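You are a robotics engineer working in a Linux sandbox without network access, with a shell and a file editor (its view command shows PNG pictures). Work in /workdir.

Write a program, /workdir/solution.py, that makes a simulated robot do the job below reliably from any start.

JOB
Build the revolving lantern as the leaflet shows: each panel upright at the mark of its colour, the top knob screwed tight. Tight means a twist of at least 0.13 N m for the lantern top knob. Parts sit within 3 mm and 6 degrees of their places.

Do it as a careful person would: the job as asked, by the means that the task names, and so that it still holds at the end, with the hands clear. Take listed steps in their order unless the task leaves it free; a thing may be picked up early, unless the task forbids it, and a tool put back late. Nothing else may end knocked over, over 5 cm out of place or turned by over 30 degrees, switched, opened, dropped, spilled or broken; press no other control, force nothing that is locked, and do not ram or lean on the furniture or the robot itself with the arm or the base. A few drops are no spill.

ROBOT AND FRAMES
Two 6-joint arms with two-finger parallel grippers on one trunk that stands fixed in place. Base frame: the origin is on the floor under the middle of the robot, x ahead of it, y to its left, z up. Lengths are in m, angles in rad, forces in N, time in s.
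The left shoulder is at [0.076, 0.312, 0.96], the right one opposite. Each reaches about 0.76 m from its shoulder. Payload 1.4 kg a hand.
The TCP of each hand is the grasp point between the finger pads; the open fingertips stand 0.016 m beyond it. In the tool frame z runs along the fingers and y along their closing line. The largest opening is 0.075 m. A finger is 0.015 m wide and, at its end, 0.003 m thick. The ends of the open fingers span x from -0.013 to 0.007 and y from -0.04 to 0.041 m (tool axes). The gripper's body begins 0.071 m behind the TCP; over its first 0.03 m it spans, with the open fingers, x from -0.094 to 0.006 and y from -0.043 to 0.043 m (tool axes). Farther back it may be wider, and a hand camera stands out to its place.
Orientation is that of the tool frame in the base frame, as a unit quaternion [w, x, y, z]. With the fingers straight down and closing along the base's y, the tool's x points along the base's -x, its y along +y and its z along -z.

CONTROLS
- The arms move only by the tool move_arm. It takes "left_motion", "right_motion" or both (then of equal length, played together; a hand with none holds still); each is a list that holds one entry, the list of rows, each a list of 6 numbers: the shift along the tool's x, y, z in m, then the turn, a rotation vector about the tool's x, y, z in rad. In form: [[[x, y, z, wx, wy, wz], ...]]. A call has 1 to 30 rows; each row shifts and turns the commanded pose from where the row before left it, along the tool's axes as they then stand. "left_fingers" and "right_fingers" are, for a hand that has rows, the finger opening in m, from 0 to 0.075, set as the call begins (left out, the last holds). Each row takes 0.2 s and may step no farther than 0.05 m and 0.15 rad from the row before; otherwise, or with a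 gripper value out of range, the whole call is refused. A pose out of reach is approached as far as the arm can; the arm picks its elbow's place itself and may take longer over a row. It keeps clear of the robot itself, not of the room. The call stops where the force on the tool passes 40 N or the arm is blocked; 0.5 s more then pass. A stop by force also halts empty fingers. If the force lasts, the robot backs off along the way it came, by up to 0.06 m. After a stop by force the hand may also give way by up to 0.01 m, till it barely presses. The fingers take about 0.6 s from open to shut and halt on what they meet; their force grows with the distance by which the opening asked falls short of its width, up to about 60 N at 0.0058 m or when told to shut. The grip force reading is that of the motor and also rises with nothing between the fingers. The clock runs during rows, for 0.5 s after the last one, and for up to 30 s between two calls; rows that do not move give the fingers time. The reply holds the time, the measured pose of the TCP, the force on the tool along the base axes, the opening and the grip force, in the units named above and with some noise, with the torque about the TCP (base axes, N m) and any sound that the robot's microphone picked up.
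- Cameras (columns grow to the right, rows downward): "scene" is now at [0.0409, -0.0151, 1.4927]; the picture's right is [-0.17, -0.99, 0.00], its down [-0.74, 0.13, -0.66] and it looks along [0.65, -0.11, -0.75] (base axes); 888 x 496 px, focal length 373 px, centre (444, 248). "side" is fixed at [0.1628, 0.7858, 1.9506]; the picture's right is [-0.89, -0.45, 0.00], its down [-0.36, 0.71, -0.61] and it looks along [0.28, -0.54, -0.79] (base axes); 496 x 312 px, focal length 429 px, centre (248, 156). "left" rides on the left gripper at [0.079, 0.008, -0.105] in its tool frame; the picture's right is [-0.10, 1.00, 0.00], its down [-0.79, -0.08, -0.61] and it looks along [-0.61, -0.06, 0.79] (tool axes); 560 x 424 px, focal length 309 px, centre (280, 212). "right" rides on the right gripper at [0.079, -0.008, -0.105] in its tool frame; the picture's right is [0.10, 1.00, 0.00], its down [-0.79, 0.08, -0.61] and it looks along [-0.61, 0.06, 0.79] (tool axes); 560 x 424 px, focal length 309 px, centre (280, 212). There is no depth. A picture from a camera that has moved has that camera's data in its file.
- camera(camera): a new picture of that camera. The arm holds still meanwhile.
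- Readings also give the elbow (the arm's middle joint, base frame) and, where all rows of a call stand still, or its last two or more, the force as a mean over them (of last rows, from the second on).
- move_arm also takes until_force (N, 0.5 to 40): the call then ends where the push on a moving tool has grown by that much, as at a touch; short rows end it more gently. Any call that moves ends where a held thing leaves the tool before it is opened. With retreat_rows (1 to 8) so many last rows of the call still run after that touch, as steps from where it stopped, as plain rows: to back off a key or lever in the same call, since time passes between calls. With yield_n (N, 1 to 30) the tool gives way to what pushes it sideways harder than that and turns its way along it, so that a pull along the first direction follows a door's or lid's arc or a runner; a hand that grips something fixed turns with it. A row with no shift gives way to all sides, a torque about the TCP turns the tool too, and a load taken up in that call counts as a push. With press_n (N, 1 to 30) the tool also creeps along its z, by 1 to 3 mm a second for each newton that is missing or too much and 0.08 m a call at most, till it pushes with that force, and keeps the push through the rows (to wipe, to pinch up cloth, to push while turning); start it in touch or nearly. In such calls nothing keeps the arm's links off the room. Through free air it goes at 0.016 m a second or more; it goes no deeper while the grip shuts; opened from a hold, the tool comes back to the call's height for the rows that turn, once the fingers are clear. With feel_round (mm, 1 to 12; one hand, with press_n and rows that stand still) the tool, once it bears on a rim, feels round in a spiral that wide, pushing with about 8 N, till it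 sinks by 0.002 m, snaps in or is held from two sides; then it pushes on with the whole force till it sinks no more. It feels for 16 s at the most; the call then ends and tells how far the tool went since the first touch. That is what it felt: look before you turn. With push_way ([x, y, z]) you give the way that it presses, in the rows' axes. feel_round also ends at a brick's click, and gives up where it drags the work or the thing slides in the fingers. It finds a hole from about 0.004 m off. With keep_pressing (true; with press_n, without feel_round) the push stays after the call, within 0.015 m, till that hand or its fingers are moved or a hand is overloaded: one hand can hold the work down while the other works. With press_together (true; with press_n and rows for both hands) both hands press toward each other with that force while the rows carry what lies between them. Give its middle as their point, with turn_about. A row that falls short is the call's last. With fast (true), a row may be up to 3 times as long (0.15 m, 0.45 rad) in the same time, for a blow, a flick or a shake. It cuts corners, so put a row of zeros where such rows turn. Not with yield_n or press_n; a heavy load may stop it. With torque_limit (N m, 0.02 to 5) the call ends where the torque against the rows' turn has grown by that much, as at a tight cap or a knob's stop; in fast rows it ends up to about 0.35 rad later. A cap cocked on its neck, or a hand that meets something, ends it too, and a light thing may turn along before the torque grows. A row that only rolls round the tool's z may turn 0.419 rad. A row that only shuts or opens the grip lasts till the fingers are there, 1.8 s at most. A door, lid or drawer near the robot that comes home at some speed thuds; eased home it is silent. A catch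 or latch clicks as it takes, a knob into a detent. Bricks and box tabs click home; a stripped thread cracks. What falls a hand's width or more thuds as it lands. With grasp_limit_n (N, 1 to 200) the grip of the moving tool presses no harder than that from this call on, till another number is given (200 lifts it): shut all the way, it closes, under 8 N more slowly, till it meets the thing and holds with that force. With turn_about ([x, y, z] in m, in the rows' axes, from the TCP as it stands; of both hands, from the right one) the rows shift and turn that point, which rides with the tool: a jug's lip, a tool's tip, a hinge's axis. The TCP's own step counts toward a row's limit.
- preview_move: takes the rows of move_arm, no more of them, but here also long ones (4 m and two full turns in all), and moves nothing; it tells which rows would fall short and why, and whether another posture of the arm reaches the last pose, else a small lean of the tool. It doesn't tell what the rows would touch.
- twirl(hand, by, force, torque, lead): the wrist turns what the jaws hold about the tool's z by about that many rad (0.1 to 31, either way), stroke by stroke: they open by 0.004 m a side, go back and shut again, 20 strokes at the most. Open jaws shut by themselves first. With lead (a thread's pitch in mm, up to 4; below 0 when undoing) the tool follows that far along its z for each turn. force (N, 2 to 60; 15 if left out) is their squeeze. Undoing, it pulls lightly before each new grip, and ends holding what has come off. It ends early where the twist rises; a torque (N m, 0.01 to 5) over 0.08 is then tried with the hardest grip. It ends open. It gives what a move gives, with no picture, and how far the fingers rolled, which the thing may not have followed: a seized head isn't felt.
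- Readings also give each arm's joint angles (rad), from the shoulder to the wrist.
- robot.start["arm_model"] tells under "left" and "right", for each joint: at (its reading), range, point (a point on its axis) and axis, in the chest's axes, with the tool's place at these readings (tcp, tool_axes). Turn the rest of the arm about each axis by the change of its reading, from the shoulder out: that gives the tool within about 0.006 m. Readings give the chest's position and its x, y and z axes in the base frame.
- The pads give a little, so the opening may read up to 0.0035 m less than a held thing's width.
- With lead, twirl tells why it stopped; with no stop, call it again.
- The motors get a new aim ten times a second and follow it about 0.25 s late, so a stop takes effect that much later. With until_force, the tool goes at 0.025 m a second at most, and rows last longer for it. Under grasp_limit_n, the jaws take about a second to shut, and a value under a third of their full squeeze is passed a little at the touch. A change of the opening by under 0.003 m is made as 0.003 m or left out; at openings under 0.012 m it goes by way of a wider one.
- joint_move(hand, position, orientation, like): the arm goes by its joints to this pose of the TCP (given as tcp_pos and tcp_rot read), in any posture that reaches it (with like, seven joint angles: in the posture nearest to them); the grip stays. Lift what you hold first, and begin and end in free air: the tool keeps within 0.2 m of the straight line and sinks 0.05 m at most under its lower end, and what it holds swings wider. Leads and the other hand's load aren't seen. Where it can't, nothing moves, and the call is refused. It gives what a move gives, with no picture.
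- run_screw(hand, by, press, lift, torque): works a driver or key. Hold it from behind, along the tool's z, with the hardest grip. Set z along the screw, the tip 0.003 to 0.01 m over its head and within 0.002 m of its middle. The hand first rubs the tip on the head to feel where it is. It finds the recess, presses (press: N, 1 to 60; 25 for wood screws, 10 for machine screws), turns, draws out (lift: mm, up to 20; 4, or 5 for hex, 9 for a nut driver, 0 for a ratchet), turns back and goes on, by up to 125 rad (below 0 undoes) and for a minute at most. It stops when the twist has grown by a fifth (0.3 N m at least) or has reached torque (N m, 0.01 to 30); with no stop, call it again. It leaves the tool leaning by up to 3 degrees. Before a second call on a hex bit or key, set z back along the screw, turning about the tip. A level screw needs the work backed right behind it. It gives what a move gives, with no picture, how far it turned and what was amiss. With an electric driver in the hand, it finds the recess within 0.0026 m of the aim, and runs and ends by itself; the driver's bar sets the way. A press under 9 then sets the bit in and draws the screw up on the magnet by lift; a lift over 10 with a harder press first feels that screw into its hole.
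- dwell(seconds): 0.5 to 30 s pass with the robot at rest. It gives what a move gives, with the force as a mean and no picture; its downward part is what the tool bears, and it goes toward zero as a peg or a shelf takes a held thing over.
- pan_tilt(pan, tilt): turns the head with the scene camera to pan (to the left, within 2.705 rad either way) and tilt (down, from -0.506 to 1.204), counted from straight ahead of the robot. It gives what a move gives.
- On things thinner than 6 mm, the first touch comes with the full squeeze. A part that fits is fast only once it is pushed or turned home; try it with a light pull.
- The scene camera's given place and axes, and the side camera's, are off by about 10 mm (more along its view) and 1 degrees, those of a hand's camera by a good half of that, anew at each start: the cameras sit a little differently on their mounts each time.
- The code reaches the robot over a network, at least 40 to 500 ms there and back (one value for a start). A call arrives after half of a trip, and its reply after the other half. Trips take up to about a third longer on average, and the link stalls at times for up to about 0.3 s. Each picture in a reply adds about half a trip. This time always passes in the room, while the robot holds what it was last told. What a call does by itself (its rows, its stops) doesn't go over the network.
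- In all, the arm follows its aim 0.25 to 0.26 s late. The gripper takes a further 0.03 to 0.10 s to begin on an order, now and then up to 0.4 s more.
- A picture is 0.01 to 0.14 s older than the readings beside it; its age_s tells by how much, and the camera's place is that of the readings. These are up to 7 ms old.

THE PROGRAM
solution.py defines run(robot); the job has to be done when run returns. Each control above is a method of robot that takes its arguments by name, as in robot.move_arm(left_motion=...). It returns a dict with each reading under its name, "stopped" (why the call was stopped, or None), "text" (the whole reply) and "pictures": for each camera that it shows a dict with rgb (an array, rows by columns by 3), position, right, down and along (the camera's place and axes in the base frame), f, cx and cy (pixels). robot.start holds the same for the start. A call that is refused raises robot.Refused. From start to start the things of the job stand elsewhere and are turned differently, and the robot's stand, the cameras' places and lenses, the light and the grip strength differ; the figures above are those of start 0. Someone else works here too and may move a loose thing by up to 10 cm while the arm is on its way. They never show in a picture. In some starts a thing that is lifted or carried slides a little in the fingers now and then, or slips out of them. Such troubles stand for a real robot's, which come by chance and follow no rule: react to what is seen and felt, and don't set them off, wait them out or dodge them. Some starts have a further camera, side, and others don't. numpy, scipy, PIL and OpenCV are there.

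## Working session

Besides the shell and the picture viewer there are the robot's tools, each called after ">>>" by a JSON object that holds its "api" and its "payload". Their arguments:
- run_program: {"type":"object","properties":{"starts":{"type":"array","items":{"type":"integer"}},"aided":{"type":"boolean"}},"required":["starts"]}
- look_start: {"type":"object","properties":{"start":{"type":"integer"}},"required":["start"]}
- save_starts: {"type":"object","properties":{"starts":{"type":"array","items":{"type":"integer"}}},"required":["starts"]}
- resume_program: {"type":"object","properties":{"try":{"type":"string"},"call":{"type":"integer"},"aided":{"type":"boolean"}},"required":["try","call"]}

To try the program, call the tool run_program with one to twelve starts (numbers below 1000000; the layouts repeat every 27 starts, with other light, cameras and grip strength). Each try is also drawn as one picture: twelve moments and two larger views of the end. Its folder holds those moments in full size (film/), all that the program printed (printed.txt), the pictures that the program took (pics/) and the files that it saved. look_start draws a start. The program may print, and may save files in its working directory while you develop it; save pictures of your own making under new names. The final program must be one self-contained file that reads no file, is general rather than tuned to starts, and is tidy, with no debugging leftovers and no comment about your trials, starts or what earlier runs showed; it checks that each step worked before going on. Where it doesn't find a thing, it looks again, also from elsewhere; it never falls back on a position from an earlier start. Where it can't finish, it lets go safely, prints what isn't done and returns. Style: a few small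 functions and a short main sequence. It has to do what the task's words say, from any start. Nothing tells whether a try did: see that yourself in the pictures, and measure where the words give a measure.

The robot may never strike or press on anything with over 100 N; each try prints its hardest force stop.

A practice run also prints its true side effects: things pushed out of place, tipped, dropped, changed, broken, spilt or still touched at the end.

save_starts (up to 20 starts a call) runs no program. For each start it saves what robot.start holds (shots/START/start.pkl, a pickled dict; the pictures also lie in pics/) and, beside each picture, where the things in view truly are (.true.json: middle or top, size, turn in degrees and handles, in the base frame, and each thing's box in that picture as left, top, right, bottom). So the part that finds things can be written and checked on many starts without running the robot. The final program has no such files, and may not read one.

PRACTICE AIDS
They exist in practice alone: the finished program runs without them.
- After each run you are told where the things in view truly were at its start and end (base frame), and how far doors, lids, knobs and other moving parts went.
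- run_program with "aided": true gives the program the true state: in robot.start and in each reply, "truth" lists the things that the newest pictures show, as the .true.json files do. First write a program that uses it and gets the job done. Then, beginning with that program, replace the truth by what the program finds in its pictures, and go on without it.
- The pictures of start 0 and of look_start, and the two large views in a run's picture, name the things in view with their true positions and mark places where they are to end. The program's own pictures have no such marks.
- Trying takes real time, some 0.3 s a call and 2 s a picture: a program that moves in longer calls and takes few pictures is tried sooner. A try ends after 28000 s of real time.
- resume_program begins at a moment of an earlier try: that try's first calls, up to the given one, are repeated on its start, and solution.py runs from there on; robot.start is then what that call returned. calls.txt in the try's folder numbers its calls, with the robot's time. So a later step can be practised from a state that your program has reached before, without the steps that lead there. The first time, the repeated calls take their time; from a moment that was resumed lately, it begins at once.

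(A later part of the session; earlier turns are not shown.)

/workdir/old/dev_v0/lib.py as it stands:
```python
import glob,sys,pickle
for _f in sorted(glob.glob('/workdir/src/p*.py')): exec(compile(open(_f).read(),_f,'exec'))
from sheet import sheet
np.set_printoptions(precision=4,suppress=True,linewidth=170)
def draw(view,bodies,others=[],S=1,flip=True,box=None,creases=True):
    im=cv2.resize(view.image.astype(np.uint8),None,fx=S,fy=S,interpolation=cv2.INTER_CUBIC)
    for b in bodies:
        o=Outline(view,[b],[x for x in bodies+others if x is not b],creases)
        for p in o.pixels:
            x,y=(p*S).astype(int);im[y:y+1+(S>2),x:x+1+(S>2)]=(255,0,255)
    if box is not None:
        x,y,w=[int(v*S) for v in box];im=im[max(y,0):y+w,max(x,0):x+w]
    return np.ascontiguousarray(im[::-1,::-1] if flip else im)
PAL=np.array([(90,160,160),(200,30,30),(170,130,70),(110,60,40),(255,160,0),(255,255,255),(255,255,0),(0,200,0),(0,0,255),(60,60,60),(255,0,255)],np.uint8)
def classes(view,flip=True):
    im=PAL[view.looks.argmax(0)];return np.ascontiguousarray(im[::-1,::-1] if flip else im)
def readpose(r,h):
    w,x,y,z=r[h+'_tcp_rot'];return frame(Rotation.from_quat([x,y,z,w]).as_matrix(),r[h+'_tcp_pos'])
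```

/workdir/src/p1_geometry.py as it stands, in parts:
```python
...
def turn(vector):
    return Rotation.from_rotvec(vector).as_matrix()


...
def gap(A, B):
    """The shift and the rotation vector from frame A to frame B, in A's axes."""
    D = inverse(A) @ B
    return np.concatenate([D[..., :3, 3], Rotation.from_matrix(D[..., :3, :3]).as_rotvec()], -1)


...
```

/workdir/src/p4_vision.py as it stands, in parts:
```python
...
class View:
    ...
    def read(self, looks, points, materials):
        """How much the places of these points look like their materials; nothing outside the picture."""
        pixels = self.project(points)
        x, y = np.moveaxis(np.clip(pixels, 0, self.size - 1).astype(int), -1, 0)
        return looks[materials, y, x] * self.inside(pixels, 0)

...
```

```bash
cd /workdir; cat src/p4_vision.py src/p5_arm.py
```

```text
# ---------------------------------------------------------------- seeing

# Per material: mean and spread of log red/green, log blue/green and log brightness, against the table's.
TINTS = {
    "table": ([0.01, 0.0, -0.1], [0.05, 0.035, 0.3]),
    "red": ([0.92, -0.08, -0.35], [0.19, 0.05, 0.35]),
    "wood": ([0.43, -0.38, -0.35], [0.05, 0.07, 0.45]),
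    "block": ([0.51, -0.19, -0.4], [0.05, 0.05, 0.3]),
    "brass": ([0.35, -0.54, -0.45], [0.12, 0.09, 0.35]),
    "white": ([0.28, -0.07, 0.2], [0.06, 0.06, 0.25]),
    "yellow": ([0.44, -0.72, -0.05], [0.06, 0.11, 0.3]),
    "green": ([-0.2, -0.31, -0.5], [0.14, 0.07, 0.35]),
    "blue": ([-0.12, 0.34, -0.4], [0.12, 0.1, 0.35]),
    "grey": ([0.25, -0.02, -0.85], [0.06, 0.045, 0.3]),
    "other": ([0.4, -0.1, -0.3], [0.6, 0.5, 1.2]),
}
GOLDEN = [M["wood"], M["brass"], M["yellow"]]


def likeness(tint):
    """Per material, how much each pixel looks like it."""
    looks = []
    for mean, spread in TINTS.values():
        d2 = (((tint - np.float32(mean)) / np.float32(spread)) ** 2).sum(-1)
        looks.append((1 + d2 / 8) ** -5.5 / np.prod(spread))
    looks = np.array(looks, np.float32)
    looks /= looks.sum(0)
    wood, brass, yellow = looks[GOLDEN]
    looks[GOLDEN] = wood + 0.7 * brass, brass + 0.7 * (wood + yellow), yellow + 0.7 * brass
    return looks


def sample(image, pixels):
    """The image's values at these places; the middle of its first pixel is (0.5, 0.5)."""
    xy = (pixels.reshape(len(pixels), -1, 2) - 0.5).astype(np.float32)
    values = cv2.remap(image, xy, None, cv2.INTER_LINEAR, borderMode=cv2.BORDER_REPLICATE)
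    return values.reshape(pixels.shape[:-1] + image.shape[2:])


def camera_pose(picture):
    axes = np.array([picture["right"], picture["down"], picture["along"]]).T
    return frame(Rotation.from_matrix(axes).as_matrix(), picture["position"])


class View:
    """A picture, the place of its camera and how much each pixel looks like each material."""

    def __init__(self, picture, pose, earlier_tint=None):
        self.image, self.pose = picture["rgb"].astype(np.float32), pose
        self.f, self.centre = picture["f"], np.array([picture["cx"], picture["cy"]])
        self.size = np.array(self.image.shape[1::-1])
        logs = np.log(cv2.GaussianBlur(self.image, (0, 0), 0.6) + 10)
        tint = np.dstack([logs[..., 0] - logs[..., 1], logs[..., 2] - logs[..., 1], logs.mean(2)])
        self.table_tint = self.find_table_tint(tint, earlier_tint)
        self.looks = likeness(tint - self.table_tint)

    def find_table_tint(self, tint, earlier):
        pixels = np.mgrid[4:self.size[0]:8, 4:self.size[1]:8].reshape(2, -1).T
        spots = self.on_level(pixels, TABLE)
        values = tint[pixels[:, 1], pixels[:, 0]][(np.abs(spots[:, :2] - [0.55, 0]) < [0.3, 0.55]).all(1)]
        teal = values[(values[:, 0] < -0.08) & (np.abs(values[:, 1]) < 0.22) & (values[:, 2] > 4)]
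        if len(teal) < 100 and earlier is not None:
            return earlier
        return np.median(teal, axis=0) if len(teal) else np.array([-0.26, 0, 4.95])

    @property
    def eye(self):
        return self.pose[:3, 3]

    def project(self, points):
        local = (points - self.eye) @ self.pose[:3, :3]
        return local[..., :2] / np.maximum(local[..., 2:], 0.01) * self.f + self.centre

    def rays(self, pixels):
        return unit(np.c_[(pixels - self.centre) / self.f, np.ones(len(pixels))]) @ self.pose[:3, :3].T

    def on_level(self, pixels, height):
        rays = self.rays(pixels)
        return self.eye + rays * ((height - self.eye[2]) / np.minimum(rays[:, 2:], -1e-3))

    def inside(self, pixels, border=3):
        return ((pixels > border) & (pixels < self.size - border)).all(-1)

    def unexplained(self, bodies):
        """The looks, with what these bodies account for made to look like the table."""
        looks = self.looks.copy()
        for body in bodies:
            for material, points in body.shape.solids:
                points = apply(body.pose, points)
                if ((points - self.eye) @ self.pose[:3, 2]).min() > 0.02:
                    outline = cv2.convexHull(self.project(points).round().astype(np.int32))
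                    for m in {M[material], *GOLDEN, M["white" if body.name in MARKS else material]}:
                        cv2.fillConvexPoly(looks[m], outline, 0)
                        cv2.polylines(looks[m], [outline], True, 0, 3)
        looks[M["table"]] = np.minimum(looks[M["table"]] + (self.looks - looks).sum(0), 1)
        return looks

    def read(self, looks, points, materials):
        """How much the places of these points look like their materials; nothing outside the picture."""
        pixels = self.project(points)
        x, y = np.moveaxis(np.clip(pixels, 0, self.size - 1).astype(int), -1, 0)
        return looks[materials, y, x] * self.inside(pixels, 0)

    def stencil(self, bodies, others=(), across=16):
        """A grid of points over the bodies as they would show: points, materials, which are on them and which beside."""
        pixels = np.clip(self.project(np.vstack([apply(b.pose, b.shape.corners) for b in bodies])),
                         -self.size, 2 * self.size)
        low, high = pixels.min(0), pixels.max(0)
        step = max(np.sqrt(np.prod(high - low)) / across, 1)
        grid = np.mgrid[low[0] - 1.5 * step:high[0] + 2 * step:step, low[1] - 1.5 * step:high[1] + 2 * step:step]
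        rays = self.rays(grid.reshape(2, -1).T)
        depth, material, owner = cast([*bodies, *others], self.eye, rays)
        on = (owner >= 0) & (owner < len(bodies))
        beside = cv2.dilate(on.reshape(grid.shape[1:]).astype(np.uint8), np.ones((3, 3))).ravel().astype(bool) & ~on
        depth[beside] = np.median(depth[on]) if on.any() else 1
        keep = on | beside
        return self.eye + rays[keep] * depth[keep, None], material[keep], on[keep], beside[keep]

    def agreement(self, bodies, others, materials=MATERIALS[:-1]):
        """How much the picture looks like the bodies where it should show these materials, and at how many points."""
        points, material, on, _ = self.stencil(bodies, others, across=60)
        use = on & np.isin(material, [M[name] for name in materials]) & self.inside(self.project(points))
        return self.read(self.looks, points[use], material[use]).sum() / max(use.sum(), 1), use.sum()


class Outline:
    """The points of the bodies' edges that a view should show, and the materials on their two sides."""

    def __init__(self, view, bodies, others, creases=False):
        rows = []
        for body in bodies:
            shape, T = body.shape, body.pose
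            facing = np.einsum("nsk,nk->ns", shape.sides, apply(inverse(T), view.eye) - shape.points) > 0
            use = (facing[:, 0] != facing[:, 1]) | facing.all(1) & shape.sharp & creases
            rows.append(np.c_[apply(T, shape.points[use]), shape.tangents[use] @ T[:3, :3].T, shape.length[use]])
        rows = np.vstack(rows)
        rows = rows[view.inside(view.project(rows[:, :3])) & ((rows[:, :3] - view.eye) @ view.pose[:3, 2] > 0.02)]
        points, pixels = rows[:, :3], view.project(rows[:, :3])
        along = view.project(points + rows[:, 3:6] * rows[:, 6:]) - pixels
        normals = unit(along)[:, ::-1] * [1, -1]
        rays = view.rays(np.vstack([pixels, pixels - 1.2 * normals, pixels + 1.2 * normals]))
        depth, material, owner = (a.reshape(3, -1) for a in cast(bodies + others, view.eye, rays))
        distance = norm(points - view.eye)
        own = (owner[1:] >= 0) & (owner[1:] < len(bodies))
        clear = (depth[0] > distance - 1 * MM) & (own | (depth[1:] > distance - 1 * MM)).all(0)
        keep = clear & own.any(0) & (creases | (material[1] != material[2]))
        self.view, self.points, self.pixels, self.normals = view, points[keep], pixels[keep], normals[keep]
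        self.material, self.own = material[1:, keep], own[:, keep] & (material[1:, keep] != M["other"])
        self.weight = np.minimum(norm(along[keep]) / 4, 1) * np.where(self.material[0] == self.material[1], 0.3, 1)

    def measure(self, reach):
        """Score each place across each edge point: is an edge there, with the right materials beside it?"""
        steps = np.arange(-reach - 2, reach + 2.1, 0.5)
        lines = self.pixels[:, None] + self.normals[:, None] * steps[:, None]
        tangents = self.normals[:, None, ::-1] * [1, -1]
        colours = sum(sample(self.view.image, lines + t * tangents) for t in (-1.2, 0, 1.2)) / 3
        change = norm(colours[:, 5:-3] - colours[:, 3:-5])
        step = np.zeros(change.shape)
        for side in (0, 1):
            for material in np.unique(self.material[side, self.own[side]]):
                rows = self.own[side] & (self.material[side] == material)
                look = sample(self.view.looks[material], lines[rows])
                near = np.maximum(*((look[:, :-8], look[:, 2:-6]), (look[:, 8:], look[:, 6:-2]))[side])
                far = (look[:, 8:], look[:, :-8])[side]
                behind = self.material[1 - side, rows, None]
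                contrast = np.where(behind == material, far, 1 - np.where(behind == M["other"], 0.6, 0.85) * far)
                step[rows] += near * contrast / self.own[:, rows].sum(0)[:, None]
        peak = np.pad((change[:, 1:-1] >= change[:, :-2]) & (change[:, 1:-1] > change[:, 2:]), ((0, 0), (1, 1)))
        before, after = np.roll(change, 1, 1), np.roll(change, -1, 1)
        self.offsets = steps[4:-4] + peak * 0.25 * (after - before) / (2 * change - before - after + 1e-6)
        self.scores = peak * step * change / (change + 12)

    def motion(self, pivot):
        """How far each point moves across its edge, in pixels, as the bodies shift and turn about the pivot frame."""
        local = apply(inverse(self.view.pose), self.points)
        slope = np.c_[self.normals, -(self.normals * local[:, :2]).sum(1) / local[:, 2]] * self.view.f / local[:, 2:]
        slope = slope @ self.view.pose[:3, :3].T @ pivot[:3, :3]
        return np.c_[slope, np.cross(apply(inverse(pivot), self.points), slope)]


def fit(views, bodies, world, pivot, spread, reaches=(12, 5, 2.5, 2)):
    """Move the bodies, as one, onto their edges in the views; the rest of the world may hide them.

    spread is how far they may be off along and about the pivot frame's axes, in mm and degrees. Returns the share
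    of the edges that were found, their number, and the information matrix of the result.
    """
    start, prior = pivot, np.diag((np.asarray(spread) * np.repeat([MM, DEG], 3)) ** -2)
    others = [body for body in world if body not in bodies]
    share, count, information = 0.0, 0.0, np.zeros((6, 6))
    for reach in reaches:
        outlines = [o for o in (Outline(v, bodies, others, creases=reach <= 2) for v in views) if len(o.points)]
        if not outlines:
            return 0.0, 0.0, information
        for outline in outlines:
            outline.measure(reach)
        J = np.vstack([o.motion(pivot) for o in outlines])
        offsets, scores, weight = (np.concatenate([getattr(o, name) for o in outlines])
                                   for name in ("offsets", "scores", "weight"))
        so_far, d = gap(start, pivot), np.zeros(6)
        for width in np.geomspace(reach * 0.6, max(reach * 0.12, 0.5), 8):
            vote = scores ** 2 * np.exp(-0.5 * ((offsets - (J @ d)[:, None]) / width) ** 2)
            w = weight * vote.sum(1) / (vote.sum(1) + 0.05) / max(width, 0.7) ** 2
            aim = (vote * offsets).sum(1) / (vote.sum(1) + 1e-9)
            information = J.T @ (J * w[:, None])
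            d = np.linalg.solve(information + prior, J.T @ (w * aim) - prior @ so_far)
        count = (weight * ((scores > 0.15) & (np.abs(offsets - (J @ d)[:, None]) < 1)).any(1)).sum()
        share = count / weight.sum()
        move = pivot @ nudge(d) @ inverse(pivot)
        pivot = move @ pivot
        for body in bodies:
            if body.parent not in bodies:
                body.pose = move @ body.pose
    return share, count, information


def resting(shape, R, spot, level=TABLE):
    """The pose of a shape that lies so turned on a level, with its middle over the spot."""
    return frame(R, np.r_[spot[:2] - (R @ shape.middle)[:2], level - (shape.corners @ R[2]).min()])


def likely_poses(view, body, looks, turns, low, high):
    """Where on the table, between two corners, the picture looks like the body: scores and poses, best first."""
    size = np.sort(np.ptp(body.shape.corners, axis=0))[1]
    main, found = body.shape.material[0], []
    step = np.clip(size / 10, 2.5 * MM, 10 * MM)
    spots = np.mgrid[low[0]:high[0]:step, low[1]:high[1]:step].reshape(2, -1).T
    spots = np.c_[spots, np.full(len(spots), TABLE + min(size / 2, 12 * MM))]
    blur = max(view.f * size / norm(spots.mean(0) - view.eye) / 6, 0.5)
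    seen = cv2.GaussianBlur(looks[list(set(body.shape.material) - {M["other"]})].sum(0), (0, 0), blur)
    spots = spots[view.read(seen[None], spots, 0) > 0.15]
    tiles = np.round(spots[:, :2] / (0.2 * (view.eye[2] - TABLE)))
    for tile in np.unique(tiles, axis=0):
        near = spots[(tiles == tile).all(1)] * [1, 1, 0]
        for R in turns:
            body.pose = resting(body.shape, R, near.mean(0))
            points, material, on, beside = view.stencil(body.family())
            solid = on & (material != M["other"])
            points = points + (near - near.mean(0))[:, None]
            within, around = (mask / max(mask.sum(), 1) for mask in (solid, beside))
            scores = view.read(looks, points, np.where(solid, material, main)) @ (within - 0.5 * around)
            scores *= 0.3 + 0.7 * view.read(looks, points, M["table"]) @ around
            found.append((scores.max(), resting(body.shape, R, near[scores.argmax()])))
    return sorted(found, key=lambda item: -item[0])


def search(view, body, world, turns, low, high):
    """Put the body where the view shows it best, and tell how well it fits there, from 0 to 1."""
    before, tried, best = body.pose, [], (0, body.pose)
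    looks = view.unexplained([other for other in world if other not in body.family()])
    for score, pose in likely_poses(view, body, looks, turns, low, high):
        if score < 0.1 or len(tried) == 4:
            break
        if all(norm(pose[:3, 3] - other[:3, 3]) > 0.015 or norm(gap(pose, other)[3:]) > 20 * DEG for other in tried):
            tried.append(pose)
            body.pose = pose
            share, _, _ = fit([view], body.family(), world, frame(p=body.middle), (15, 15, 1, 0.5, 0.5, 15))
            best = max(best, (np.sqrt(share * score), body.pose), key=lambda item: item[0])
    body.pose = best[1] if best[0] else before
    return best[0]


# ---------------------------------------------------------------- an arm

# Joints: swing, shoulder, elbow, wrist pitch, wrist swing, roll.
LOWEST = np.array([-2.2, -1.2, 0.42, -1.535, -1.535, -2.059])
HIGHEST = np.array([2.2, 2.05, 2.7, 1.535, 1.535, 2.059])
FOREARM, CRANK = np.hypot(0.245, 0.06), np.arctan2(0.06, 0.245)


def chain(root, q):
    """The frames of the upper arm, the forearm, the wrist and the tool at these joint angles."""
    swing, shoulder, elbow, pitch, side, roll = np.moveaxis(q, -1, 0)
    upper = frame(rz(swing), root) @ frame(ry(shoulder), (0.02, 0, 0))
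    fore = upper @ frame(ry(elbow - CRANK), (0, 0, 0.264))
    wrist = fore @ frame(ry(pitch + CRANK), (0, 0, FOREARM))
    return upper, fore, wrist, wrist @ frame(rx(-side) @ rz(roll), (0, 0, 0.074)) @ frame(p=(0.044, 0, 0.1663))


def joints(root, T):
    """The joint angles for these poses of the tool. Out of reach, the elbow is straight."""
    centre = apply(T, np.array([-0.044, 0, -0.1663])) - root
    swing = heading(centre)
    R = rz(-swing) @ T[..., :3, :3]
    pitch = np.arctan2(R[..., 0, 2], R[..., 2, 2]) % (2 * np.pi)
    out, high = norm(centre[..., :2]) - 0.02 - 0.074 * np.sin(pitch), centre[..., 2] - 0.074 * np.cos(pitch)
    bend = np.arccos(np.clip((out ** 2 + high ** 2 - 0.264 ** 2 - FOREARM ** 2) / (2 * 0.264 * FOREARM), -1, 1))
    shoulder = np.arctan2(out, high) - np.arctan2(FOREARM * np.sin(bend), 0.264 + FOREARM * np.cos(bend))
    return np.stack([swing, shoulder, bend + CRANK, pitch - shoulder - bend - CRANK,
                     np.arcsin(np.clip(R[..., 1, 2], -1, 1)), np.arctan2(R[..., 1, 0], R[..., 1, 1])], -1)


def rows_through(start, poses, step):
    """The rows that lead the commanded pose from start through the poses in straight lines."""
    rows = []
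    for pose in poses:
        d = gap(start, pose)
        count = int(max(norm(d[:3]) / step, norm(d[3:]) / min(4 * step, 0.14))) + 1
        rows += [[*map(float, turn(-d[3:] * i / count) @ d[:3] / count), *map(float, d[3:] / count)]
                 for i in range(count)]
        start = pose
    return rows


class Arm:
    """One arm. Its poses are true ones: the readings are put right by the joints' offsets."""

    def __init__(self, robot, name):
        self.robot, self.name, self.root = robot, name, np.array([0.06, 0.3 * SIDE[name], 0.96])
        self.offsets, self.trim = np.zeros(6), np.zeros(6)
        self.hand = Body("hand", palm_shape(SIDE[name]))
        self.fingers = [Body("finger", FINGERS[side], parent=self.hand) for side in (1, -1)]
        self.knuckles = [Body("knuckle", KNUCKLE, parent=self.hand) for _ in (1, -1)]
        self.links = [Body("link", shape) for shape in LINKS]
        self.held = None
        self.note(robot.start)
        self.aim = self.reading
        self.mount = inverse(self.reading) @ camera_pose(robot.start["pictures"][name])

    @property
    def pose(self):
        return self.hand.pose

    def bodies(self):
        return self.hand.family() + self.links

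    def note(self, reply):
        """Take in the readings of a reply."""
        swing, shoulder, _, elbow, pitch, side, roll = reply[f"{self.name}_joint angles"]
        s = SIDE[self.name]
        T = chain(self.root, np.array([-s * swing, shoulder, elbow, pitch, s * (side - np.pi / 2), -s * roll]))[-1]
        self.width = reply[f"{self.name}_gripper_width"]
        self.stand_at(frame(T[:3, :3], reply[f"{self.name}_tcp_pos"]))

    def stand_at(self, reading):
        self.reading, self.q = reading, joints(self.root, reading) + self.offsets
        for body, T in zip(self.links + [self.hand], chain(self.root, self.q)):
            body.pose = T
        self.spread_fingers(self.width)

    def spread_fingers(self, width):
        for finger, knuckle, side in zip(self.fingers, self.knuckles, (1, -1)):
            finger.local = frame(p=(0, side * width / 2, 0))
            knuckle.local = frame(p=(0, side * (width / 2 + 0.012), 0))

    def leeway(self, T):
        """How far the joints are from their limits at these poses; below zero is out of reach."""
        q = joints(self.root, T) - self.offsets
        return np.minimum(q - LOWEST, HIGHEST - q).min(-1)

    def clearance(self, q, obstacles, limit, floor=TABLE):
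        """How near the arm and what it holds come to the obstacles, the table and the trunk, at each row of angles."""
        frames, nearest = chain(self.root, q), np.full(len(q), limit)
        riders = [(body, frames[-1] @ inverse(self.pose) @ body.pose) for body in self.hand.family()]
        for body, T in riders + list(zip(self.links[1:], frames[1:])):
            corners, shape = apply(T, body.shape.corners), body.shape
            trunk = np.maximum(corners[..., 0] - 0.14, corners[..., 2] - 0.9)
            nearest = np.minimum(nearest, np.minimum(corners[..., 2] - floor, trunk).min(1))
            reach = norm(shape.corners - shape.middle).max() + limit
            near = np.isfinite(obstacles.query(apply(T, shape.middle), distance_upper_bound=reach)[0]) & (nearest > 0)
            if near.any():
                distance = obstacles.query(apply(T[near], shape.skin), distance_upper_bound=limit)[0].min(1)
                nearest[near] = np.minimum(nearest[near], distance)
        return nearest

    def between(self, a, b, step):
        """Joint angles from a to b, so close that no part of the hand goes much over step from one to the next."""
        ends = chain(self.root, np.array([a, b]))[-1]
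        d = gap(*ends)
        return np.linspace(a, b, int(max(norm(d[:3]), 0.2 * norm(d[3:]), 0.15 * np.abs(b - a).max()) / step) + 2)

    def route(self, goal, obstacles, margin):
        """A short chain of joint angles from here to the goal pose that keeps clear of the obstacles, or None."""
        ends, random = np.array([self.q, joints(self.root, goal)]), np.random.default_rng(0)
        room = self.clearance(ends, obstacles, margin)
        spread = random.uniform(0.05, 0.5, (300, 1)) * [0.6, 1, 1, 1, 0.5, 0.7]
        nodes = ends[0] + random.uniform(-0.3, 1.3, (300, 1)).clip(0, 1) * (ends[1] - ends[0])
        nodes += spread * (random.normal(size=(300, 6)) - [0, 0.8, 0, 0, 0, 0])
        nodes = nodes[(np.minimum(nodes - LOWEST, HIGHEST - nodes) > 0.07).all(1)]

        def free(a, b):
            q = self.between(a, b, 0.012)
            places = chain(self.root, np.vstack([ends, q]))[-1][:, :3, 3]
            allowed = (0.8 * room + 0.15 * norm(places[2:, None] - places[:2])).min(1)
            return (self.clearance(q, obstacles, margin) >= np.minimum(allowed, margin * 0.99)).all()

        if free(*ends):
            return list(ends)
        nodes = np.vstack([ends, nodes[self.clearance(nodes, obstacles, margin) >= margin][:90]])
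        cost, checked = norm((nodes[:, None] - nodes) * [4, 4, 3, 2, 2, 1]) + 0.3, set()
        for _ in range(400):
            length, before = dijkstra(cost, indices=1, return_predecessors=True)
            if not np.isfinite(length[0]):
                break
            path = [0]
            while path[-1] != 1:
                path.append(before[path[-1]])
            for i, j in zip(path, path[1:]):
                if (i, j) not in checked and not free(nodes[i], nodes[j]):
                    cost[i, j] = cost[j, i] = 0
                    break
                checked.add((i, j))
            else:
                return list(nodes[path])
        return None

    def follow(self, poses, step=0.03, fingers=None, rest=0, **options):
        """Lead the tool through the poses. Raises Trouble if it is stopped or loses what it holds."""
        aims = chain(self.root, joints(self.root, np.array(poses)) - self.offsets)[-1]
        aims = frame(turn(self.trim[3:]) @ aims[:, :3, :3], aims[:, :3, 3] + self.trim[:3])
        rows = rows_through(self.aim, aims, step) + [[0.0] * 6] * rest
        if fingers is not None:
            options[f"{self.name}_fingers"] = float(np.clip(fingers, 0, 0.075))
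        for first in range(0, len(rows), 30):
            reply = self.robot.move_arm(**{f"{self.name}_motion": [rows[first:first + 30]]}, **options)
            self.note(reply)
            if reply["stopped"] or "short" in reply["text"]:
                print(reply["text"].split("head pan")[-1])
                self.aim, self.trim = self.reading, np.zeros(6)
                raise Trouble(f"the {self.name} arm stopped: {reply['stopped'] or 'out of reach'}")
        self.aim, self.goal = aims[-1], poses[-1]

    def pass_through(self, route, **options):
        """Follow a chain of joint angles."""
        q = np.vstack([self.between(a, b, 0.04)[1:] for a, b in zip(route, route[1:])])
        self.trim = np.zeros(6)
        self.follow(chain(self.root, q)[-1], 0.045, **options)

    def line(self, T, step=0.015, **options):
        """Go to the pose in a straight line."""
        self.follow([T], step, **options)

    def settle(self, T, within=0.6 * MM, height=2.5 * MM, step=0.015):
        """Go to the pose, and make up for what the soft joints lag."""
        for _ in range(4):
            self.line(T, step)
            miss = np.r_[T[:3, 3] - self.pose[:3, 3], self.pose[:3, :3] @ gap(self.pose, T)[3:]]
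            lever = self.held.pose[:3, 3] - self.pose[:3, 3] if self.held else np.zeros(3)
            tip = miss[:3] + np.cross(miss[3:], lever)
            if norm(tip[:2]) < within and abs(tip[2]) < height:
                return
            self.trim = np.clip(self.trim + 0.8 * miss, *np.outer([-1, 1], np.repeat([0.012, 0.03], 3)))

    def set_fingers(self, width, force=200):
        reply = self.robot.move_arm(**{f"{self.name}_motion": [[[0.0] * 6]],
                                       f"{self.name}_fingers": float(np.clip(width, 0, 0.075))}, grasp_limit_n=force)
        self.note(reply)
```

```bash
cd /workdir; cat src/p6_cell.py src/p7_handling.py
```

```text
# ---------------------------------------------------------------- the workplace

STANDING, LYING = np.eye(3)[None], rz(degrees(0, 360, 30)) @ ry(-np.pi / 2)
TURNS = {"base": rz(degrees(0, 90, 10)), "stand": rz(degrees(0, 180, 10)), "rack": rz(degrees(0, 180, 10)),
         "roof": rz(degrees(0, 90, 10)), "drum": STANDING, "light": STANDING, "knob": np.vstack([LYING, STANDING])}
TABLE_TOP = np.array([[0.2, -0.6], [0.8, 0.6]])
ON_TABLE = (15, 15, 1.5, 0.5, 0.5, 15)
WIDE = (40, 20, 10, 5, 2.5, 2)


class Cell:
    """The robot and what it knows of the things on the table."""

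    def __init__(self, robot):
        self.robot, self.arms = robot, [Arm(robot, name) for name in SIDE]
        self.things, self.tints, self.head_error = {}, {}, np.eye(4)

    def world(self):
        return list(dict.fromkeys([*self.things.values(), *(body for arm in self.arms for body in arm.bodies())]))

    def obstacles(self, arm, apart=()):
        """All that the arm has to keep clear of."""
        own = arm.bodies()
        return cKDTree(skin([body for body in self.world() if body not in own and body not in apart]))

    def view(self, arm=None):
        """A new picture from the arm's camera, or from the head's."""
        name = arm.name if arm else "scene"
        picture = self.robot.camera(camera=name)["pictures"][name]
        pose = arm.pose @ arm.mount if arm else self.head_error @ camera_pose(picture)
        view = View(picture, pose, self.tints.get(name))
        self.tints[name] = view.table_tint
        return view

    def discover(self, view, name):
        """Find a thing of the kit anywhere on the table; a block is found with the parts that stand in it."""
        body = Body(name, SHAPES[name])
        for k in range(4):
            if name == "stand":
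                Body(f"post {k + 1}", SHAPES["post"], frame(p=((k - 1.5) * 48 * MM, 0, 10 * MM)), body)
            if name == "rack":
                Body("panel", SHAPES["other"], frame(p=(0, (k - 1.5) * 50 * MM, 6 * MM)), body)
        quality = search(view, body, self.world() + body.children, TURNS[name], *TABLE_TOP)
        if quality > 0.3:
            if name == "rack":
                self.tell_panels(view, body)
            if name == "base":
                self.tell_marks(view, body)
            self.things.update({part.name: part for part in body.family()})
        return quality

    def tell_panels(self, view, rack):
        scores = []
        for panel in rack.children:
            others = [body for body in self.world() + rack.family() if body is not panel]
            scores.append({colour: view.agreement([Body(colour, SHAPES[colour], panel.pose)], others, [colour])[0]
                           for colour in MARKS})
        order = max(itertools.permutations(MARKS), key=lambda order: sum(s[c] for s, c in zip(scores, order)))
        for panel, colour in zip(rack.children, order):
            panel.name, panel.shape = colour, SHAPES[colour]

    def tell_marks(self, view, base):
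        """Turn the base's model by quarters till its marks have the colours that the picture shows."""
        others = [body for body in self.world() if body is not base]
        base.pose = max(base.pose @ frame(rz(degrees(0, 360, 90))), key=lambda T: view.agreement(
            [Body("base", base.shape, T)], others, ["yellow", "green", "blue"])[0])

    def travel(self, arm, goal, margin=0.015, **options):
        route = arm.route(goal, self.obstacles(arm), margin)
        if route is None:
            raise Trouble(f"the {arm.name} arm finds no free way")
        arm.pass_through(route, **options)

    def parking(self, arm):
        return np.array([SIDE[arm.name], -0.15, 1.75, 1.42, 0, 0])

    def park(self, arm):
        if np.abs(arm.q - self.parking(arm)).max() > 0.15:
            self.travel(arm, chain(arm.root, self.parking(arm))[-1], 0.025)

    def make_room(self, arm):
        for other in self.arms:
            if other is not arm:
                self.park(other)

    def debug(self, view, label):
        pass

    def vantages(self, arm, point, near, far, margin):
        """Poses of the tool, clear of things, from which its camera sees the point."""
        random = np.random.default_rng(len(self.tints) + int(1e4 * abs(arm.q.sum())))
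        ways = unit(random.normal(size=(4000, 3)) * [1, 1, 0] + UP * random.uniform(0.3, 2, (4000, 1)))
        R = rz(heading(ways)) @ ry(np.pi + np.arccos(ways[:, 2])) @ rz(random.uniform(-np.pi, np.pi, 4000)) @ ry(0.39)
        T = frame(R, point + ways * random.uniform(near, far, (4000, 1)) - R @ arm.mount[:3, 3])
        T = T[(arm.leeway(T) > 0.1) & (norm(T[:, :2, 3] - arm.root[:2]) > 0.2) & (T[:, 0, 3] > 0.18)][:150]
        return T[arm.clearance(joints(arm.root, T), self.obstacles(arm), margin) >= margin] if len(T) else T

    def locate(self, view, body, spread=ON_TABLE, reaches=(24, 12, 5, 2.5, 2), around=0.13):
        """Fit a thing on the table to the view; if it isn't where it was, search round there. True if found."""
        before = body.pose
        share, count, self.information = fit([view], body.family(), self.world(), frame(p=body.middle), spread, reaches)
        if share < 0.55 or count < 8:
            body.pose = before
            if search(view, body, self.world(), TURNS.get(body.name, LYING), *(body.middle[:2] + [[-around], [around]])) > 0.3:
                if body.name == "base":
                    self.tell_marks(view, body)
                share, count, self.information = fit([view], body.family(), self.world(), frame(p=body.middle), spread, reaches)
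        self.share = share
        if share < 0.45 or count < 8:
            body.pose = before
            return False
        return True


def survey(cell):
    """Swing the arms aside and find the kit in the head's picture."""
    for arm in cell.arms:
        raised = np.minimum(arm.q + [0, -0.2, 0, 0.05, 0, 0], HIGHEST - 0.06)
        arm.pass_through([arm.q, raised, cell.parking(arm)])
    cell.robot.pan_tilt(pan=0, tilt=1.0)
    view = cell.view()
    for name in TURNS:
        cell.discover(view, name)
    return view


def solve_calibration(cell, shots, mounts, first_guess):
    """Set the joints' offsets, the cameras' mounts and the base's place so that all pictures of the base agree."""
    def unpack(x):
        return frame(rz(heading(first_guess[:3, 0]) + x[-1]), [*first_guess[:2, 3] + x[-3:-1], TABLE]), x[:-3].reshape(2, 2, 6)

    def misses(x):
        base, per_arm = unpack(x)
        rows = [x[-3:] / [0.02, 0.02, 0.03], (per_arm[:, 0] / [0.01, 0.02, 0.02, 0.03, 0.02, 0.07]).ravel()]
        rows += [weight @ per_arm[k, 1] for k, (_, weight) in enumerate(mounts)]
        for k, q, seen, weight in shots:
            camera = chain(cell.arms[k].root, q + per_arm[k, 0])[-1] @ mounts[k][0] @ nudge(per_arm[k, 1])
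            rows.append(weight @ gap(camera @ seen, base))
        return np.concatenate(rows)

    x = least_squares(misses, np.zeros(27), loss="soft_l1", f_scale=2, x_scale=0.01).x
    cell.things["base"].pose, per_arm = unpack(x)
    for arm, (offsets, mount), (first_mount, _) in zip(cell.arms, per_arm, mounts):
        arm.offsets, arm.mount = offsets, first_mount @ nudge(mount)
        arm.stand_at(arm.reading)
    return misses(x)[27:].reshape(-1, 6)


def whitener(information, floor):
    """The matrix that turns a miss into standard deviations; floor (mm, degrees) is what a fit can't do better than."""
    covariance = 0.25 * np.linalg.inv(information + np.eye(6)) + np.diag(np.repeat(np.multiply(floor, [MM, DEG]), 3) ** 2)
    return np.linalg.cholesky(np.linalg.inv(covariance)).T


def find_mount(cell, arm, view):
    """Where the camera truly sits on the hand, by the fingers in its picture, and how well that is known."""
    pose, spread = arm.pose, (4, 4, 9, 0.4, 0.4, 0.4)
    _, _, information = fit([view], [arm.hand, *arm.fingers], arm.bodies(), view.pose, spread, (30, 15, 8, 4, 2.5))
    mount = inverse(arm.pose) @ view.pose
    arm.hand.pose = pose
    return mount, whitener(information + 0.25 * np.diag((np.array(spread) * np.repeat([MM, DEG], 3)) ** -2), (0.3, 0.02))


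def calibrate(cell):
    """Look at the base from several sides with each hand, to learn how the readings differ from the truth."""
    base, shots, views = cell.things["base"], [], []
    first_guess, mounts = base.pose, [(arm.mount, np.eye(6) * 100) for arm in cell.arms]
    for k, arm in enumerate(cell.arms):
        poses = cell.vantages(arm, base.pose[:3, 3] + 0.04 * UP, 0.26, 0.44, 0.055)
        chosen = [np.argmin(norm(joints(arm.root, poses) - arm.q))]
        for _ in range(4):
            q = joints(arm.root, poses) * [2, 2, 2, 1, 1, 0.6]
            chosen.append(np.argmax(norm(q[:, None] - q[chosen]).min(1)))
        poses = list(poses[chosen])
        while poses:
            cell.travel(arm, poses.pop(np.argmin(norm(joints(arm.root, np.array(poses)) - arm.q))), 0.045, fingers=0.075, rest=1)
            view = cell.view(arm)
            if len(poses) == 4:
                mounts[k] = find_mount(cell, arm, view)
                arm.mount = mounts[k][0]
                view.pose = arm.pose @ arm.mount
            if cell.locate(view, base, (25, 25, 25, 4, 4, 5), WIDE):
                to_middle = np.kron(np.eye(2), base.pose[:3, :3])
                to_middle[:3, 3:] = np.cross(base.pose[:3, :3].T, base.middle - base.pose[:3, 3]).T
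                weight = whitener(to_middle.T @ cell.information @ to_middle, (1, 0.15))
                shots.append((k, arm.q - arm.offsets, inverse(view.pose) @ base.pose, weight))
                views.append(view)
                misses = solve_calibration(cell, shots, mounts, first_guess)
            else:
                print("no base", cell.share)
        cell.park(arm)
    cell.shots, cell.mounts = shots, mounts
    print("calibration", np.sqrt((misses ** 2).mean(0)).round(1), np.abs(misses).max().round(1), [(arm.offsets / DEG).round(1) for arm in cell.arms], base.pose[:3, 3], heading(base.pose[:3, 0]) / DEG)
    for view, (k, q, _, _) in zip(views, shots):
        view.pose = chain(cell.arms[k].root, q + cell.arms[k].offsets)[-1] @ cell.arms[k].mount
    return views


# ---------------------------------------------------------------- taking and putting

# How a part is held: at which points, how wide it is there, how far beyond the TCP the point lies (all in mm),
# after how many degrees round its axis it offers the same sides again, and the grip's force.
Grip = namedtuple("Grip", "points width depth period force")
GRIPS = {
    "base": Grip([(0, 0, 168)], 5.8, 4, 15, 200),
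    "light": Grip([(0, 0, 12.5)], 30, 10, 15, 25),
    "drum": Grip([(0, 0, 63.5)], 15.8, 9, 15, 30),
    "post": Grip([(0, 0, z) for z in (105, 117, 127)], 18, 2, 90, 200),
    "panel": Grip([(x, 0, 111) for x in (0, -15, 15, -30, 30)], 4.1, 3, 180, 200),
    "roof": Grip([(0, 0, 20)], 23.8, 9, 15, 200),
    "knob": Grip([(0, 0, 9)], 25.2, 10, 15, 200),
}
BACK = frame(p=(0, 0, -0.06))
Plan = namedtuple("Plan", "arm part grasp goal lift drop")


def kind(part):
    return "panel" if part.name in MARKS else part.name.split()[0]


def grasps(part):
    """Poses of the tool, in the part's frame, with the closing line level and the fingers at various slants."""
    grip, T = GRIPS[kind(part)], part.pose
    lines = rz(degrees(0, 360, grip.period))[:, :, 1] @ T[:3, :3].T
    R = rz(heading(lines[np.abs(lines[:, 2]) < 0.2]) - np.pi / 2)[:, None] @ ry(np.pi - degrees(-35, 51, 5))
    points = apply(T, np.array(grip.points) * MM)
    return (inverse(T) @ frame(R, points[:, None, None] - R[..., 2] * grip.depth * MM)).reshape(-1, 4, 4)


def stations(T, rise):
    """The tool's poses at a place, on the way straight up from it and on the way back along the fingers."""
    return np.stack([T, shifted(T, rise / 2 * UP), shifted(T, rise * UP), T @ frame(p=BACK[:3, 3] / 2), T @ BACK], -3)


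def plans(cell, part, goals, lift, drop, wish=lambda arm, pick, put: 0):
    """The ways to take the part and put it at one of the goals that are in reach and clear, the best first."""
    held, width, found = grasps(part), GRIPS[kind(part)].width * MM, []
    for arm in cell.arms:
        leeway = arm.leeway(stations(part.pose @ held, lift)).min(-1)
        options = held[leeway > 0.01]
        if len(options):
            put = goals[:, None] @ options
            leeway = np.minimum(leeway[leeway > 0.01], arm.leeway(stations(put, drop)).min(-1))
            cost = 0.15 / (np.clip(leeway, 0, 0.5) + 0.1) + wish(arm, part.pose @ options, put)
            found += [(cost[i, j], arm, options[j], goals[i]) for i, j in np.argwhere(leeway > 0.01)]
    others = cKDTree(skin([body for body in cell.things.values() if body not in part.family()]))
    own, known = cKDTree(skin(part.family())), {}

    def room(arm, T, rise, opening, obstacles):
        key = arm, opening, obstacles, T.round(3).tobytes()
        if key not in known:
            arm.spread_fingers(opening)
            known[key] = arm.clearance(joints(arm.root, stations(T, rise)), obstacles, 0.01, floor=TABLE - 0.002).min()
            arm.spread_fingers(arm.width)
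        return known[key]

    best = []
    for cost, arm, grasp, goal in sorted(found, key=lambda option: option[0])[:6000]:
        if best and cost > best[0][0]:
            yield best.pop(0)[1]
        least = room(arm, part.pose @ grasp, 0, width + 0.022, others)
        if least > 3 * MM and room(arm, part.pose @ grasp, 0, width + 0.022, own) > 1 * MM:
            least = min(least, room(arm, goal @ grasp, drop, width + 0.008, others))
            if least > 3 * MM:
                best.append((cost + 100 * (0.01 - least), Plan(arm, part, grasp, goal, lift, drop)))
                best.sort(key=lambda option: option[0])
    yield from (plan for _, plan in best)


def pick(cell, plan):
    """Look at the part from close by and, if it is where the plan has it, take it. True if it is held."""
    arm, part, grip = plan.arm, plan.part, GRIPS[kind(plan.part)]
    cell.make_room(arm)
    planned = part.pose @ plan.grasp
    cell.travel(arm, planned @ BACK, fingers=grip.width * MM + 0.022, rest=1)
    view = cell.view(arm)
    if not cell.locate(view, part.parent or part):
        raise Trouble(f"the {part.name} is not to be seen where it was")
    if part.parent:
        fit([view], [part], cell.world(), part.pose, (0.7, 0.7, 0.3, 2, 2, 1), (8, 4, 2))
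    change = gap(planned, part.pose @ plan.grasp)
    print(" pick", part.name, arm.name, "tilt", round((np.pi - lean(planned)) / DEG), "change", (change * np.repeat([1e3, 1 / DEG], 3)).round(1), round(cell.share, 2))
    cell.debug(view, f"pick {part.name}")
    if norm(change[:3]) > 0.012 or norm(change[3:]) > 10 * DEG:
        return False
    arm.settle(part.pose @ plan.grasp, 1.5 * MM, 1.5 * MM)
    arm.set_fingers(0, grip.force)
    print(" width", arm.width)
    if not -3.5 * MM < arm.width - grip.width * MM < 2 * MM or arm.width < 0.5 * MM:
        let_go(cell, arm, 0.022)
        raise Trouble(f"the fingers missed the {part.name}")
    part.attach(arm.hand)
    part.local = shifted(inverse(plan.grasp), (part.local @ plan.grasp)[:3, 3] * [1, 0, 1])
    arm.held = part
    arm.line(shifted(arm.pose, (plan.lift + 0.003) * UP), 0.008)
    return True


def let_go(cell, arm, extra=0.008, parent=None):
    """Open the fingers and draw the hand back along them."""
    arm.set_fingers(arm.width + extra + 0.002)
    if arm.held:
        arm.held.attach(parent)
        arm.held = None
    arm.line(arm.pose @ BACK)


def sight(cell, arm):
    """See where the lantern stands and how the part lies in the fingers."""
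    view, part = cell.view(arm), arm.held
    if not cell.locate(view, cell.things["base"], (8, 8, 1.5, 0.4, 0.4, 4), (16, 8, 4, 2)):
        cell.debug(view, "no lantern")
        raise Trouble("the lantern is not to be seen where it was")
    before = part.local
    share, count, _ = fit([view], [part], cell.world(), arm.pose, (3, 0.7, 3, 1, 3, 1.5), (14, 6, 3, 2))
    print("  sight", round(cell.share, 2), round(share, 2), round(count), "in hand", (gap(inverse(before), inverse(part.local)) * np.repeat([1e3, 1 / DEG], 3)).round(1))
    cell.debug(view, f"sight {part.name}")
    return view


def align(cell, arm, seat, height, within=0.5 * MM):
    """Hold the part this high over its seat, which is given in the base's frame."""
    base, part = cell.things["base"], arm.held
    for _ in range(5):
        sight(cell, arm)
        aim = shifted(base.pose @ seat, height * UP)
        miss = gap(aim, part.pose)
        print("  miss", (miss * np.repeat([1e3, 1 / DEG], 3)).round(1))
        if norm(miss[:2]) < within and abs(miss[2]) < 3 * MM and norm(miss[3:]) < 1.2 * DEG:
            return
        arm.settle(aim @ inverse(part.local), within)
```

```bash
cd /workdir; cat dev/lib.py dev/harness.py dev/mock.py /tmp/t.py solution.py
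```

```text
import glob,sys,pickle,json,time
for _f in sorted(glob.glob('/workdir/src/p*.py')): exec(compile(open(_f).read(),_f,'exec'))
from sheet import sheet
np.set_printoptions(precision=4,suppress=True,linewidth=170)
def draw(view,bodies,others=[],S=1,flip=True,box=None,creases=True):
    im=cv2.resize(view.image.astype(np.uint8),None,fx=S,fy=S,interpolation=cv2.INTER_CUBIC)
    for b in bodies:
        o=Outline(view,[b],[x for x in bodies+others if x is not b],creases)
        for p in o.pixels:
            x,y=(p*S).astype(int);im[y:y+1+(S>2),x:x+1+(S>2)]=(255,0,255)
    if box is not None:
        x,y,w=[int(v*S) for v in box];im=im[max(y,0):y+w,max(x,0):x+w]
    return np.ascontiguousarray(im[::-1,::-1] if flip else im)
PAL=np.array([(90,160,160),(200,30,30),(170,130,70),(110,60,40),(255,160,0),(255,255,255),(255,255,0),(0,200,0),(0,0,255),(60,60,60),(255,0,255)],np.uint8)
def classes(view,flip=True):
    im=PAL[view.looks.argmax(0)];return np.ascontiguousarray(im[::-1,::-1] if flip else im)
NAMES={'lantern base':'base','battery tea light':'light','paper fish drum':'drum','grooved post':'post','carp panel':'red','moon panel':'yellow','lotus panel':'green','boat panel':'blue','lantern roof':'roof','lantern top knob':'knob','slotted block':'rack','post block':'stand'}
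def truth_bodies(s):
    T={}
    for f in glob.glob(f'/workdir/shots/{s%27}/pics/*.true.json')+glob.glob(f'/workdir/shots/{s%27+27}/pics/*.true.json'):
        for t in json.load(open(f))['things']: T[(t['name'],tuple(t['centre']))]=t
    out=[]
    for (n,c),t in sorted(T.items()):
        R=rz(t['yaw']*DEG);n=NAMES[n]
        if n=='knob': R=R@ry(-np.pi/2)
        out.append(Body(n,SHAPES[n],frame(R,np.array(c)-R@SHAPES[n].middle)))
    return out
"""dev only: checkpoints, overlays, truth"""
import lib,os
from lib import *
from spy import Spy
def debug(cell,view,label):
    r=cell.robot;r.k=getattr(r.__dict__.get('box'),'k',0)
    n=len(r.shots);r.shots.append(label)
    own=[b for a in cell.arms for b in a.bodies() if b not in cell.things.values()]
    im=draw(view,list(cell.things.values()),own,S=2,flip=view.image.shape[1]<600)
    cv2.putText(im,f'{n} {label} call {r.n}',(5,25),0,0.8,(255,255,0),2)
    cv2.imwrite(f'v{n:03d}.jpg',im[...,::-1],[1,88])
    pickle.dump(dict(label=label,rgb=view.image.astype(np.uint8),f=view.f,pose=view.pose,tint=view.table_tint,truth=r.truth,bodies=[(b.name,b.pose,b.parent.name if b.parent else None) for b in cell.things.values()],arms=[(a.q,a.width,a.mount) for a in cell.arms]),open(f'v{n:03d}.pkl','wb'))
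lib.Cell.debug=debug
def wrap_robot(robot):
    r=Spy(robot);r.shots=[];return r
def save(cell,tag):
    r=cell.robot
    for o in [cell]+cell.arms: o.robot=None
    pickle.dump(cell,open(f'ck_{tag}.pkl','wb'))
    for o in [cell]+cell.arms: o.robot=r
    cell.calls=r.n
    print(f'== {tag}: call {r.n}, {r.t:.0f} s')
    open('ck.txt','a').write(f'{tag} {r.n}\n')
def load(robot,run,tag):
    cell=pickle.load(open(f'/workdir/runs/{run}/ck_{tag}.pkl','rb'))
    robot.n=int(dict(l.split() for l in open(f'/workdir/runs/{run}/ck.txt'))[tag])
    for o in [cell]+cell.arms: o.robot=robot
    return cell
def truth(cell,*names):
    for t in cell.robot.truth or []:
        if NAMES.get(t['name']) in names: print('  TRUE',NAMES[t['name']],t['centre'],t['yaw'],t.get('tilt'),t.get('foot_top_z'))
from lib import *
class Dummy: pass
def cell_for(s):
    r=Dummy();r.start=pickle.load(open(f'/workdir/shots/{s}/start.pkl','rb'))
    c=Cell(r);k=0
    B=truth_bodies(s)
    for b in B:
        if b.name=='post': k+=1;b.name=f'post {k}'
        c.things[b.name]=b
    for b in B:
        if b.name.startswith('post'): b.attach(c.things['stand'])
        if b.name in MARKS: b.attach(c.things['rack'])
    for a in c.arms: a.stand_at(chain(a.root,c.parking(a))[-1]);a.aim=a.reading
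    return c
import sys;sys.path.insert(0,'/workdir/dev')
from mock import *
c=cell_for(0);base=c.things['base']
def show(part,goals,lift,drop):
    t=time.time();p=next(plans(c,part,goals,lift,drop),None)
    print(part.name,round(time.time()-t,1),p and (p.arm.name,round((np.pi-lean(p.goal@p.grasp))/DEG),joints(p.arm.root,p.goal@p.grasp)))
    return p
p=show(base,frame(rz(heading(base.pose[:3,0])+degrees(0,360,15)),[.4,.04,TABLE]),.01,.01);base.pose=p.goal
show(c.things['light'],base.pose@frame(rz(degrees(0,360,15)),[0,-0.026,0.017]),.02,.025)
show(c.things['drum'],base.pose@frame(rz(degrees(0,360,15)),[0,0,0.058]),.02,.142)
import sys;sys.path.insert(0,'/workdir/dev')
from harness import *
def transfer(c,plan):
    assert pick(c,plan)
def move_base(c,xy):
    base=c.things['base']
    goals=frame(rz(heading(base.pose[:3,0])+degrees(0,360,15)),[*xy,TABLE])
    plan=next(plans(c,base,goals,0.01,0.01,lambda arm,a,b:0.3*(np.pi-lean(a))))
    while not pick(c,plan): plan=next(plans(c,base,goals,0.01,0.01))
    arm=plan.arm
    arm.line(shifted(plan.goal@plan.grasp,0.012*UP),0.015)
    arm.line(plan.goal@plan.grasp,0.006,rest=1)
    let_go(c,arm,0.02)
    v=c.view(arm);print('base',c.locate(v,base),base.pose[:3,3],heading(base.pose[:3,0])/DEG);c.debug(v,'moved');truth(c,'base')
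def put_in(c,part,seats,lift,entry,push=0.004,wish=lambda *a:0):
    base=c.things['base']
    while True:
        t=time.time();plan=next(plans(c,part,base.pose@seats,lift,entry+0.02,wish));print(' planned',round(time.time()-t,1))
        if pick(c,plan): break
    arm=plan.arm;seat=inverse(base.pose)@plan.goal
    tool=lambda h:shifted(base.pose@seat,h*UP)@inverse(part.local)
    c.travel(arm,tool(entry+0.02),0.012)
    arm.settle(tool(entry+0.007),1.5*MM)
    align(c,arm,seat,entry+0.005)
    arm.line(tool(-push),0.005,rest=1)
    print(' seated?',(gap(base.pose@seat,part.pose)*np.repeat([1e3,1/DEG],3)).round(1),c.robot.last[arm.name+'_contact_force'])
    let_go(c,arm,parent=base)
    v=c.view(arm);c.locate(v,base);c.debug(v,'after');truth(c,'base',kind(part))
def run(robot):
    robot=wrap_robot(robot)
    c=Cell(robot)
    survey(c);views=calibrate(c)
    for n in TURNS:
        b=c.things[n];fit(views,b.family(),list(c.things.values()),frame(p=b.middle),ON_TABLE,(24,12,5,2.5,2))
    save(c,'cal')
    move_base(c,[0.40,0.04]);save(c,'base')
    put_in(c,c.things['light'],frame(rz(degrees(0,360,15)),[0,-0.026,0.017]),0.02,0.005);save(c,'light')
    put_in(c,c.things['drum'],frame(rz(degrees(0,360,15)),[0,0,0.058]),0.02,0.122,push=-0.01);save(c,'drum')
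```

```bash
cd /workdir; python3 - <<'E'
import re
p='src/p1_geometry.py';s=open(p).read()
s=s.replace("""    return Rotation.from_rotvec(vector).as_matrix()
""","""    return Rotation.from_rotvec(np.reshape(vector, (-1, 3))).as_matrix().reshape(np.shape(vector) + (3,))
""")
s=s.replace("""    return np.concatenate([D[..., :3, 3], Rotation.from_matrix(D[..., :3, :3]).as_rotvec()], -1)
""","""    shift = D[..., :3, 3]
    return np.concatenate([shift, Rotation.from_matrix(D[..., :3, :3].reshape(-1, 3, 3)).as_rotvec().reshape(shift.shape)], -1)
""")
open(p,'w').write(s)
p='dev/harness.py';s=open(p).read()
s=s.replace(";r.k=getattr(r.__dict__.get('box'),'k',0)","")
open(p,'w').write(s)
E
cat dev/spy.py; python3 /tmp/t.py; python3 -c "import scipy;print(scipy.__version__)"
```

```text
"""records pictures, model state and calls of a run for later study"""
import pickle,time,numpy as np
class Spy:
    def __init__(s,robot): s.r=robot;s.start=robot.start;s.Refused=robot.Refused;s.n=0;s.truth=None;s.t=0
    def __getattr__(s,name):
        f=getattr(s.r,name)
        def g(**k):
            r=f(**k);s.n+=1;s.last=r
            if r.get('truth'): s.truth=r['truth']
            s.t=r.get('time_s',s.t)
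            return r
        return g
base 0.2 ('left', 30, array([-0.6021,  0.3414,  1.7318,  0.595 , -0.233 ,  0.4236]))
light 3.9 None
drum 0.2 ('right', 50, array([ 0.8669,  0.3907,  2.0405, -0.1261, -0.2868,  0.2501]))
1.16.1
```

View /workdir/start0/pics/000_scene.png

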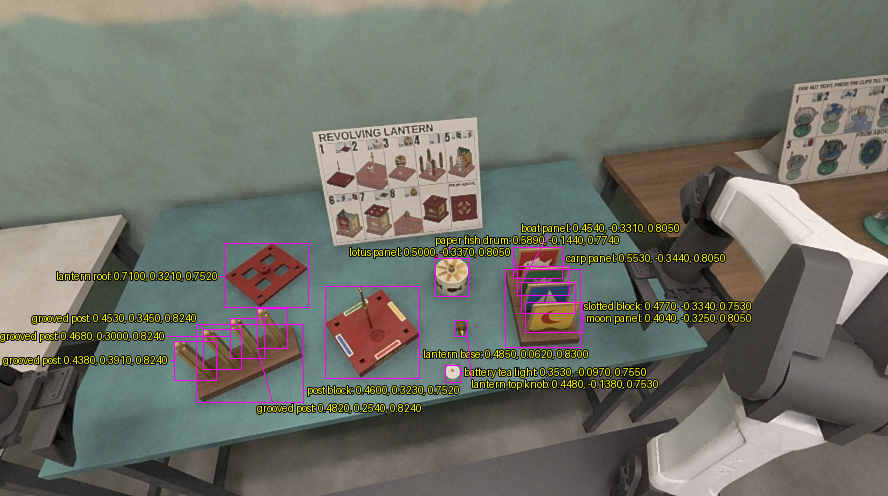

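```bash
cd /workdir; sed -i 's/"light": Grip(\[(0, 0, 12.5)\], 30, 10, 15, 25)/"light": Grip([(0, 0, 14)], 30, 11, 15, 25)/' src/p7_handling.py; python3 /tmp/t.py
```

```text
base 0.2 ('left', 30, array([-0.6021,  0.3414,  1.7318,  0.595 , -0.233 ,  0.4236]))
light 4.3 ('left', 0, array([-0.8017,  0.8247,  1.4682,  0.8487, -0.    ,  1.0658]))
drum 0.2 ('right', 50, array([ 0.8669,  0.3907,  2.0405, -0.1261, -0.2868,  0.2501]))
```

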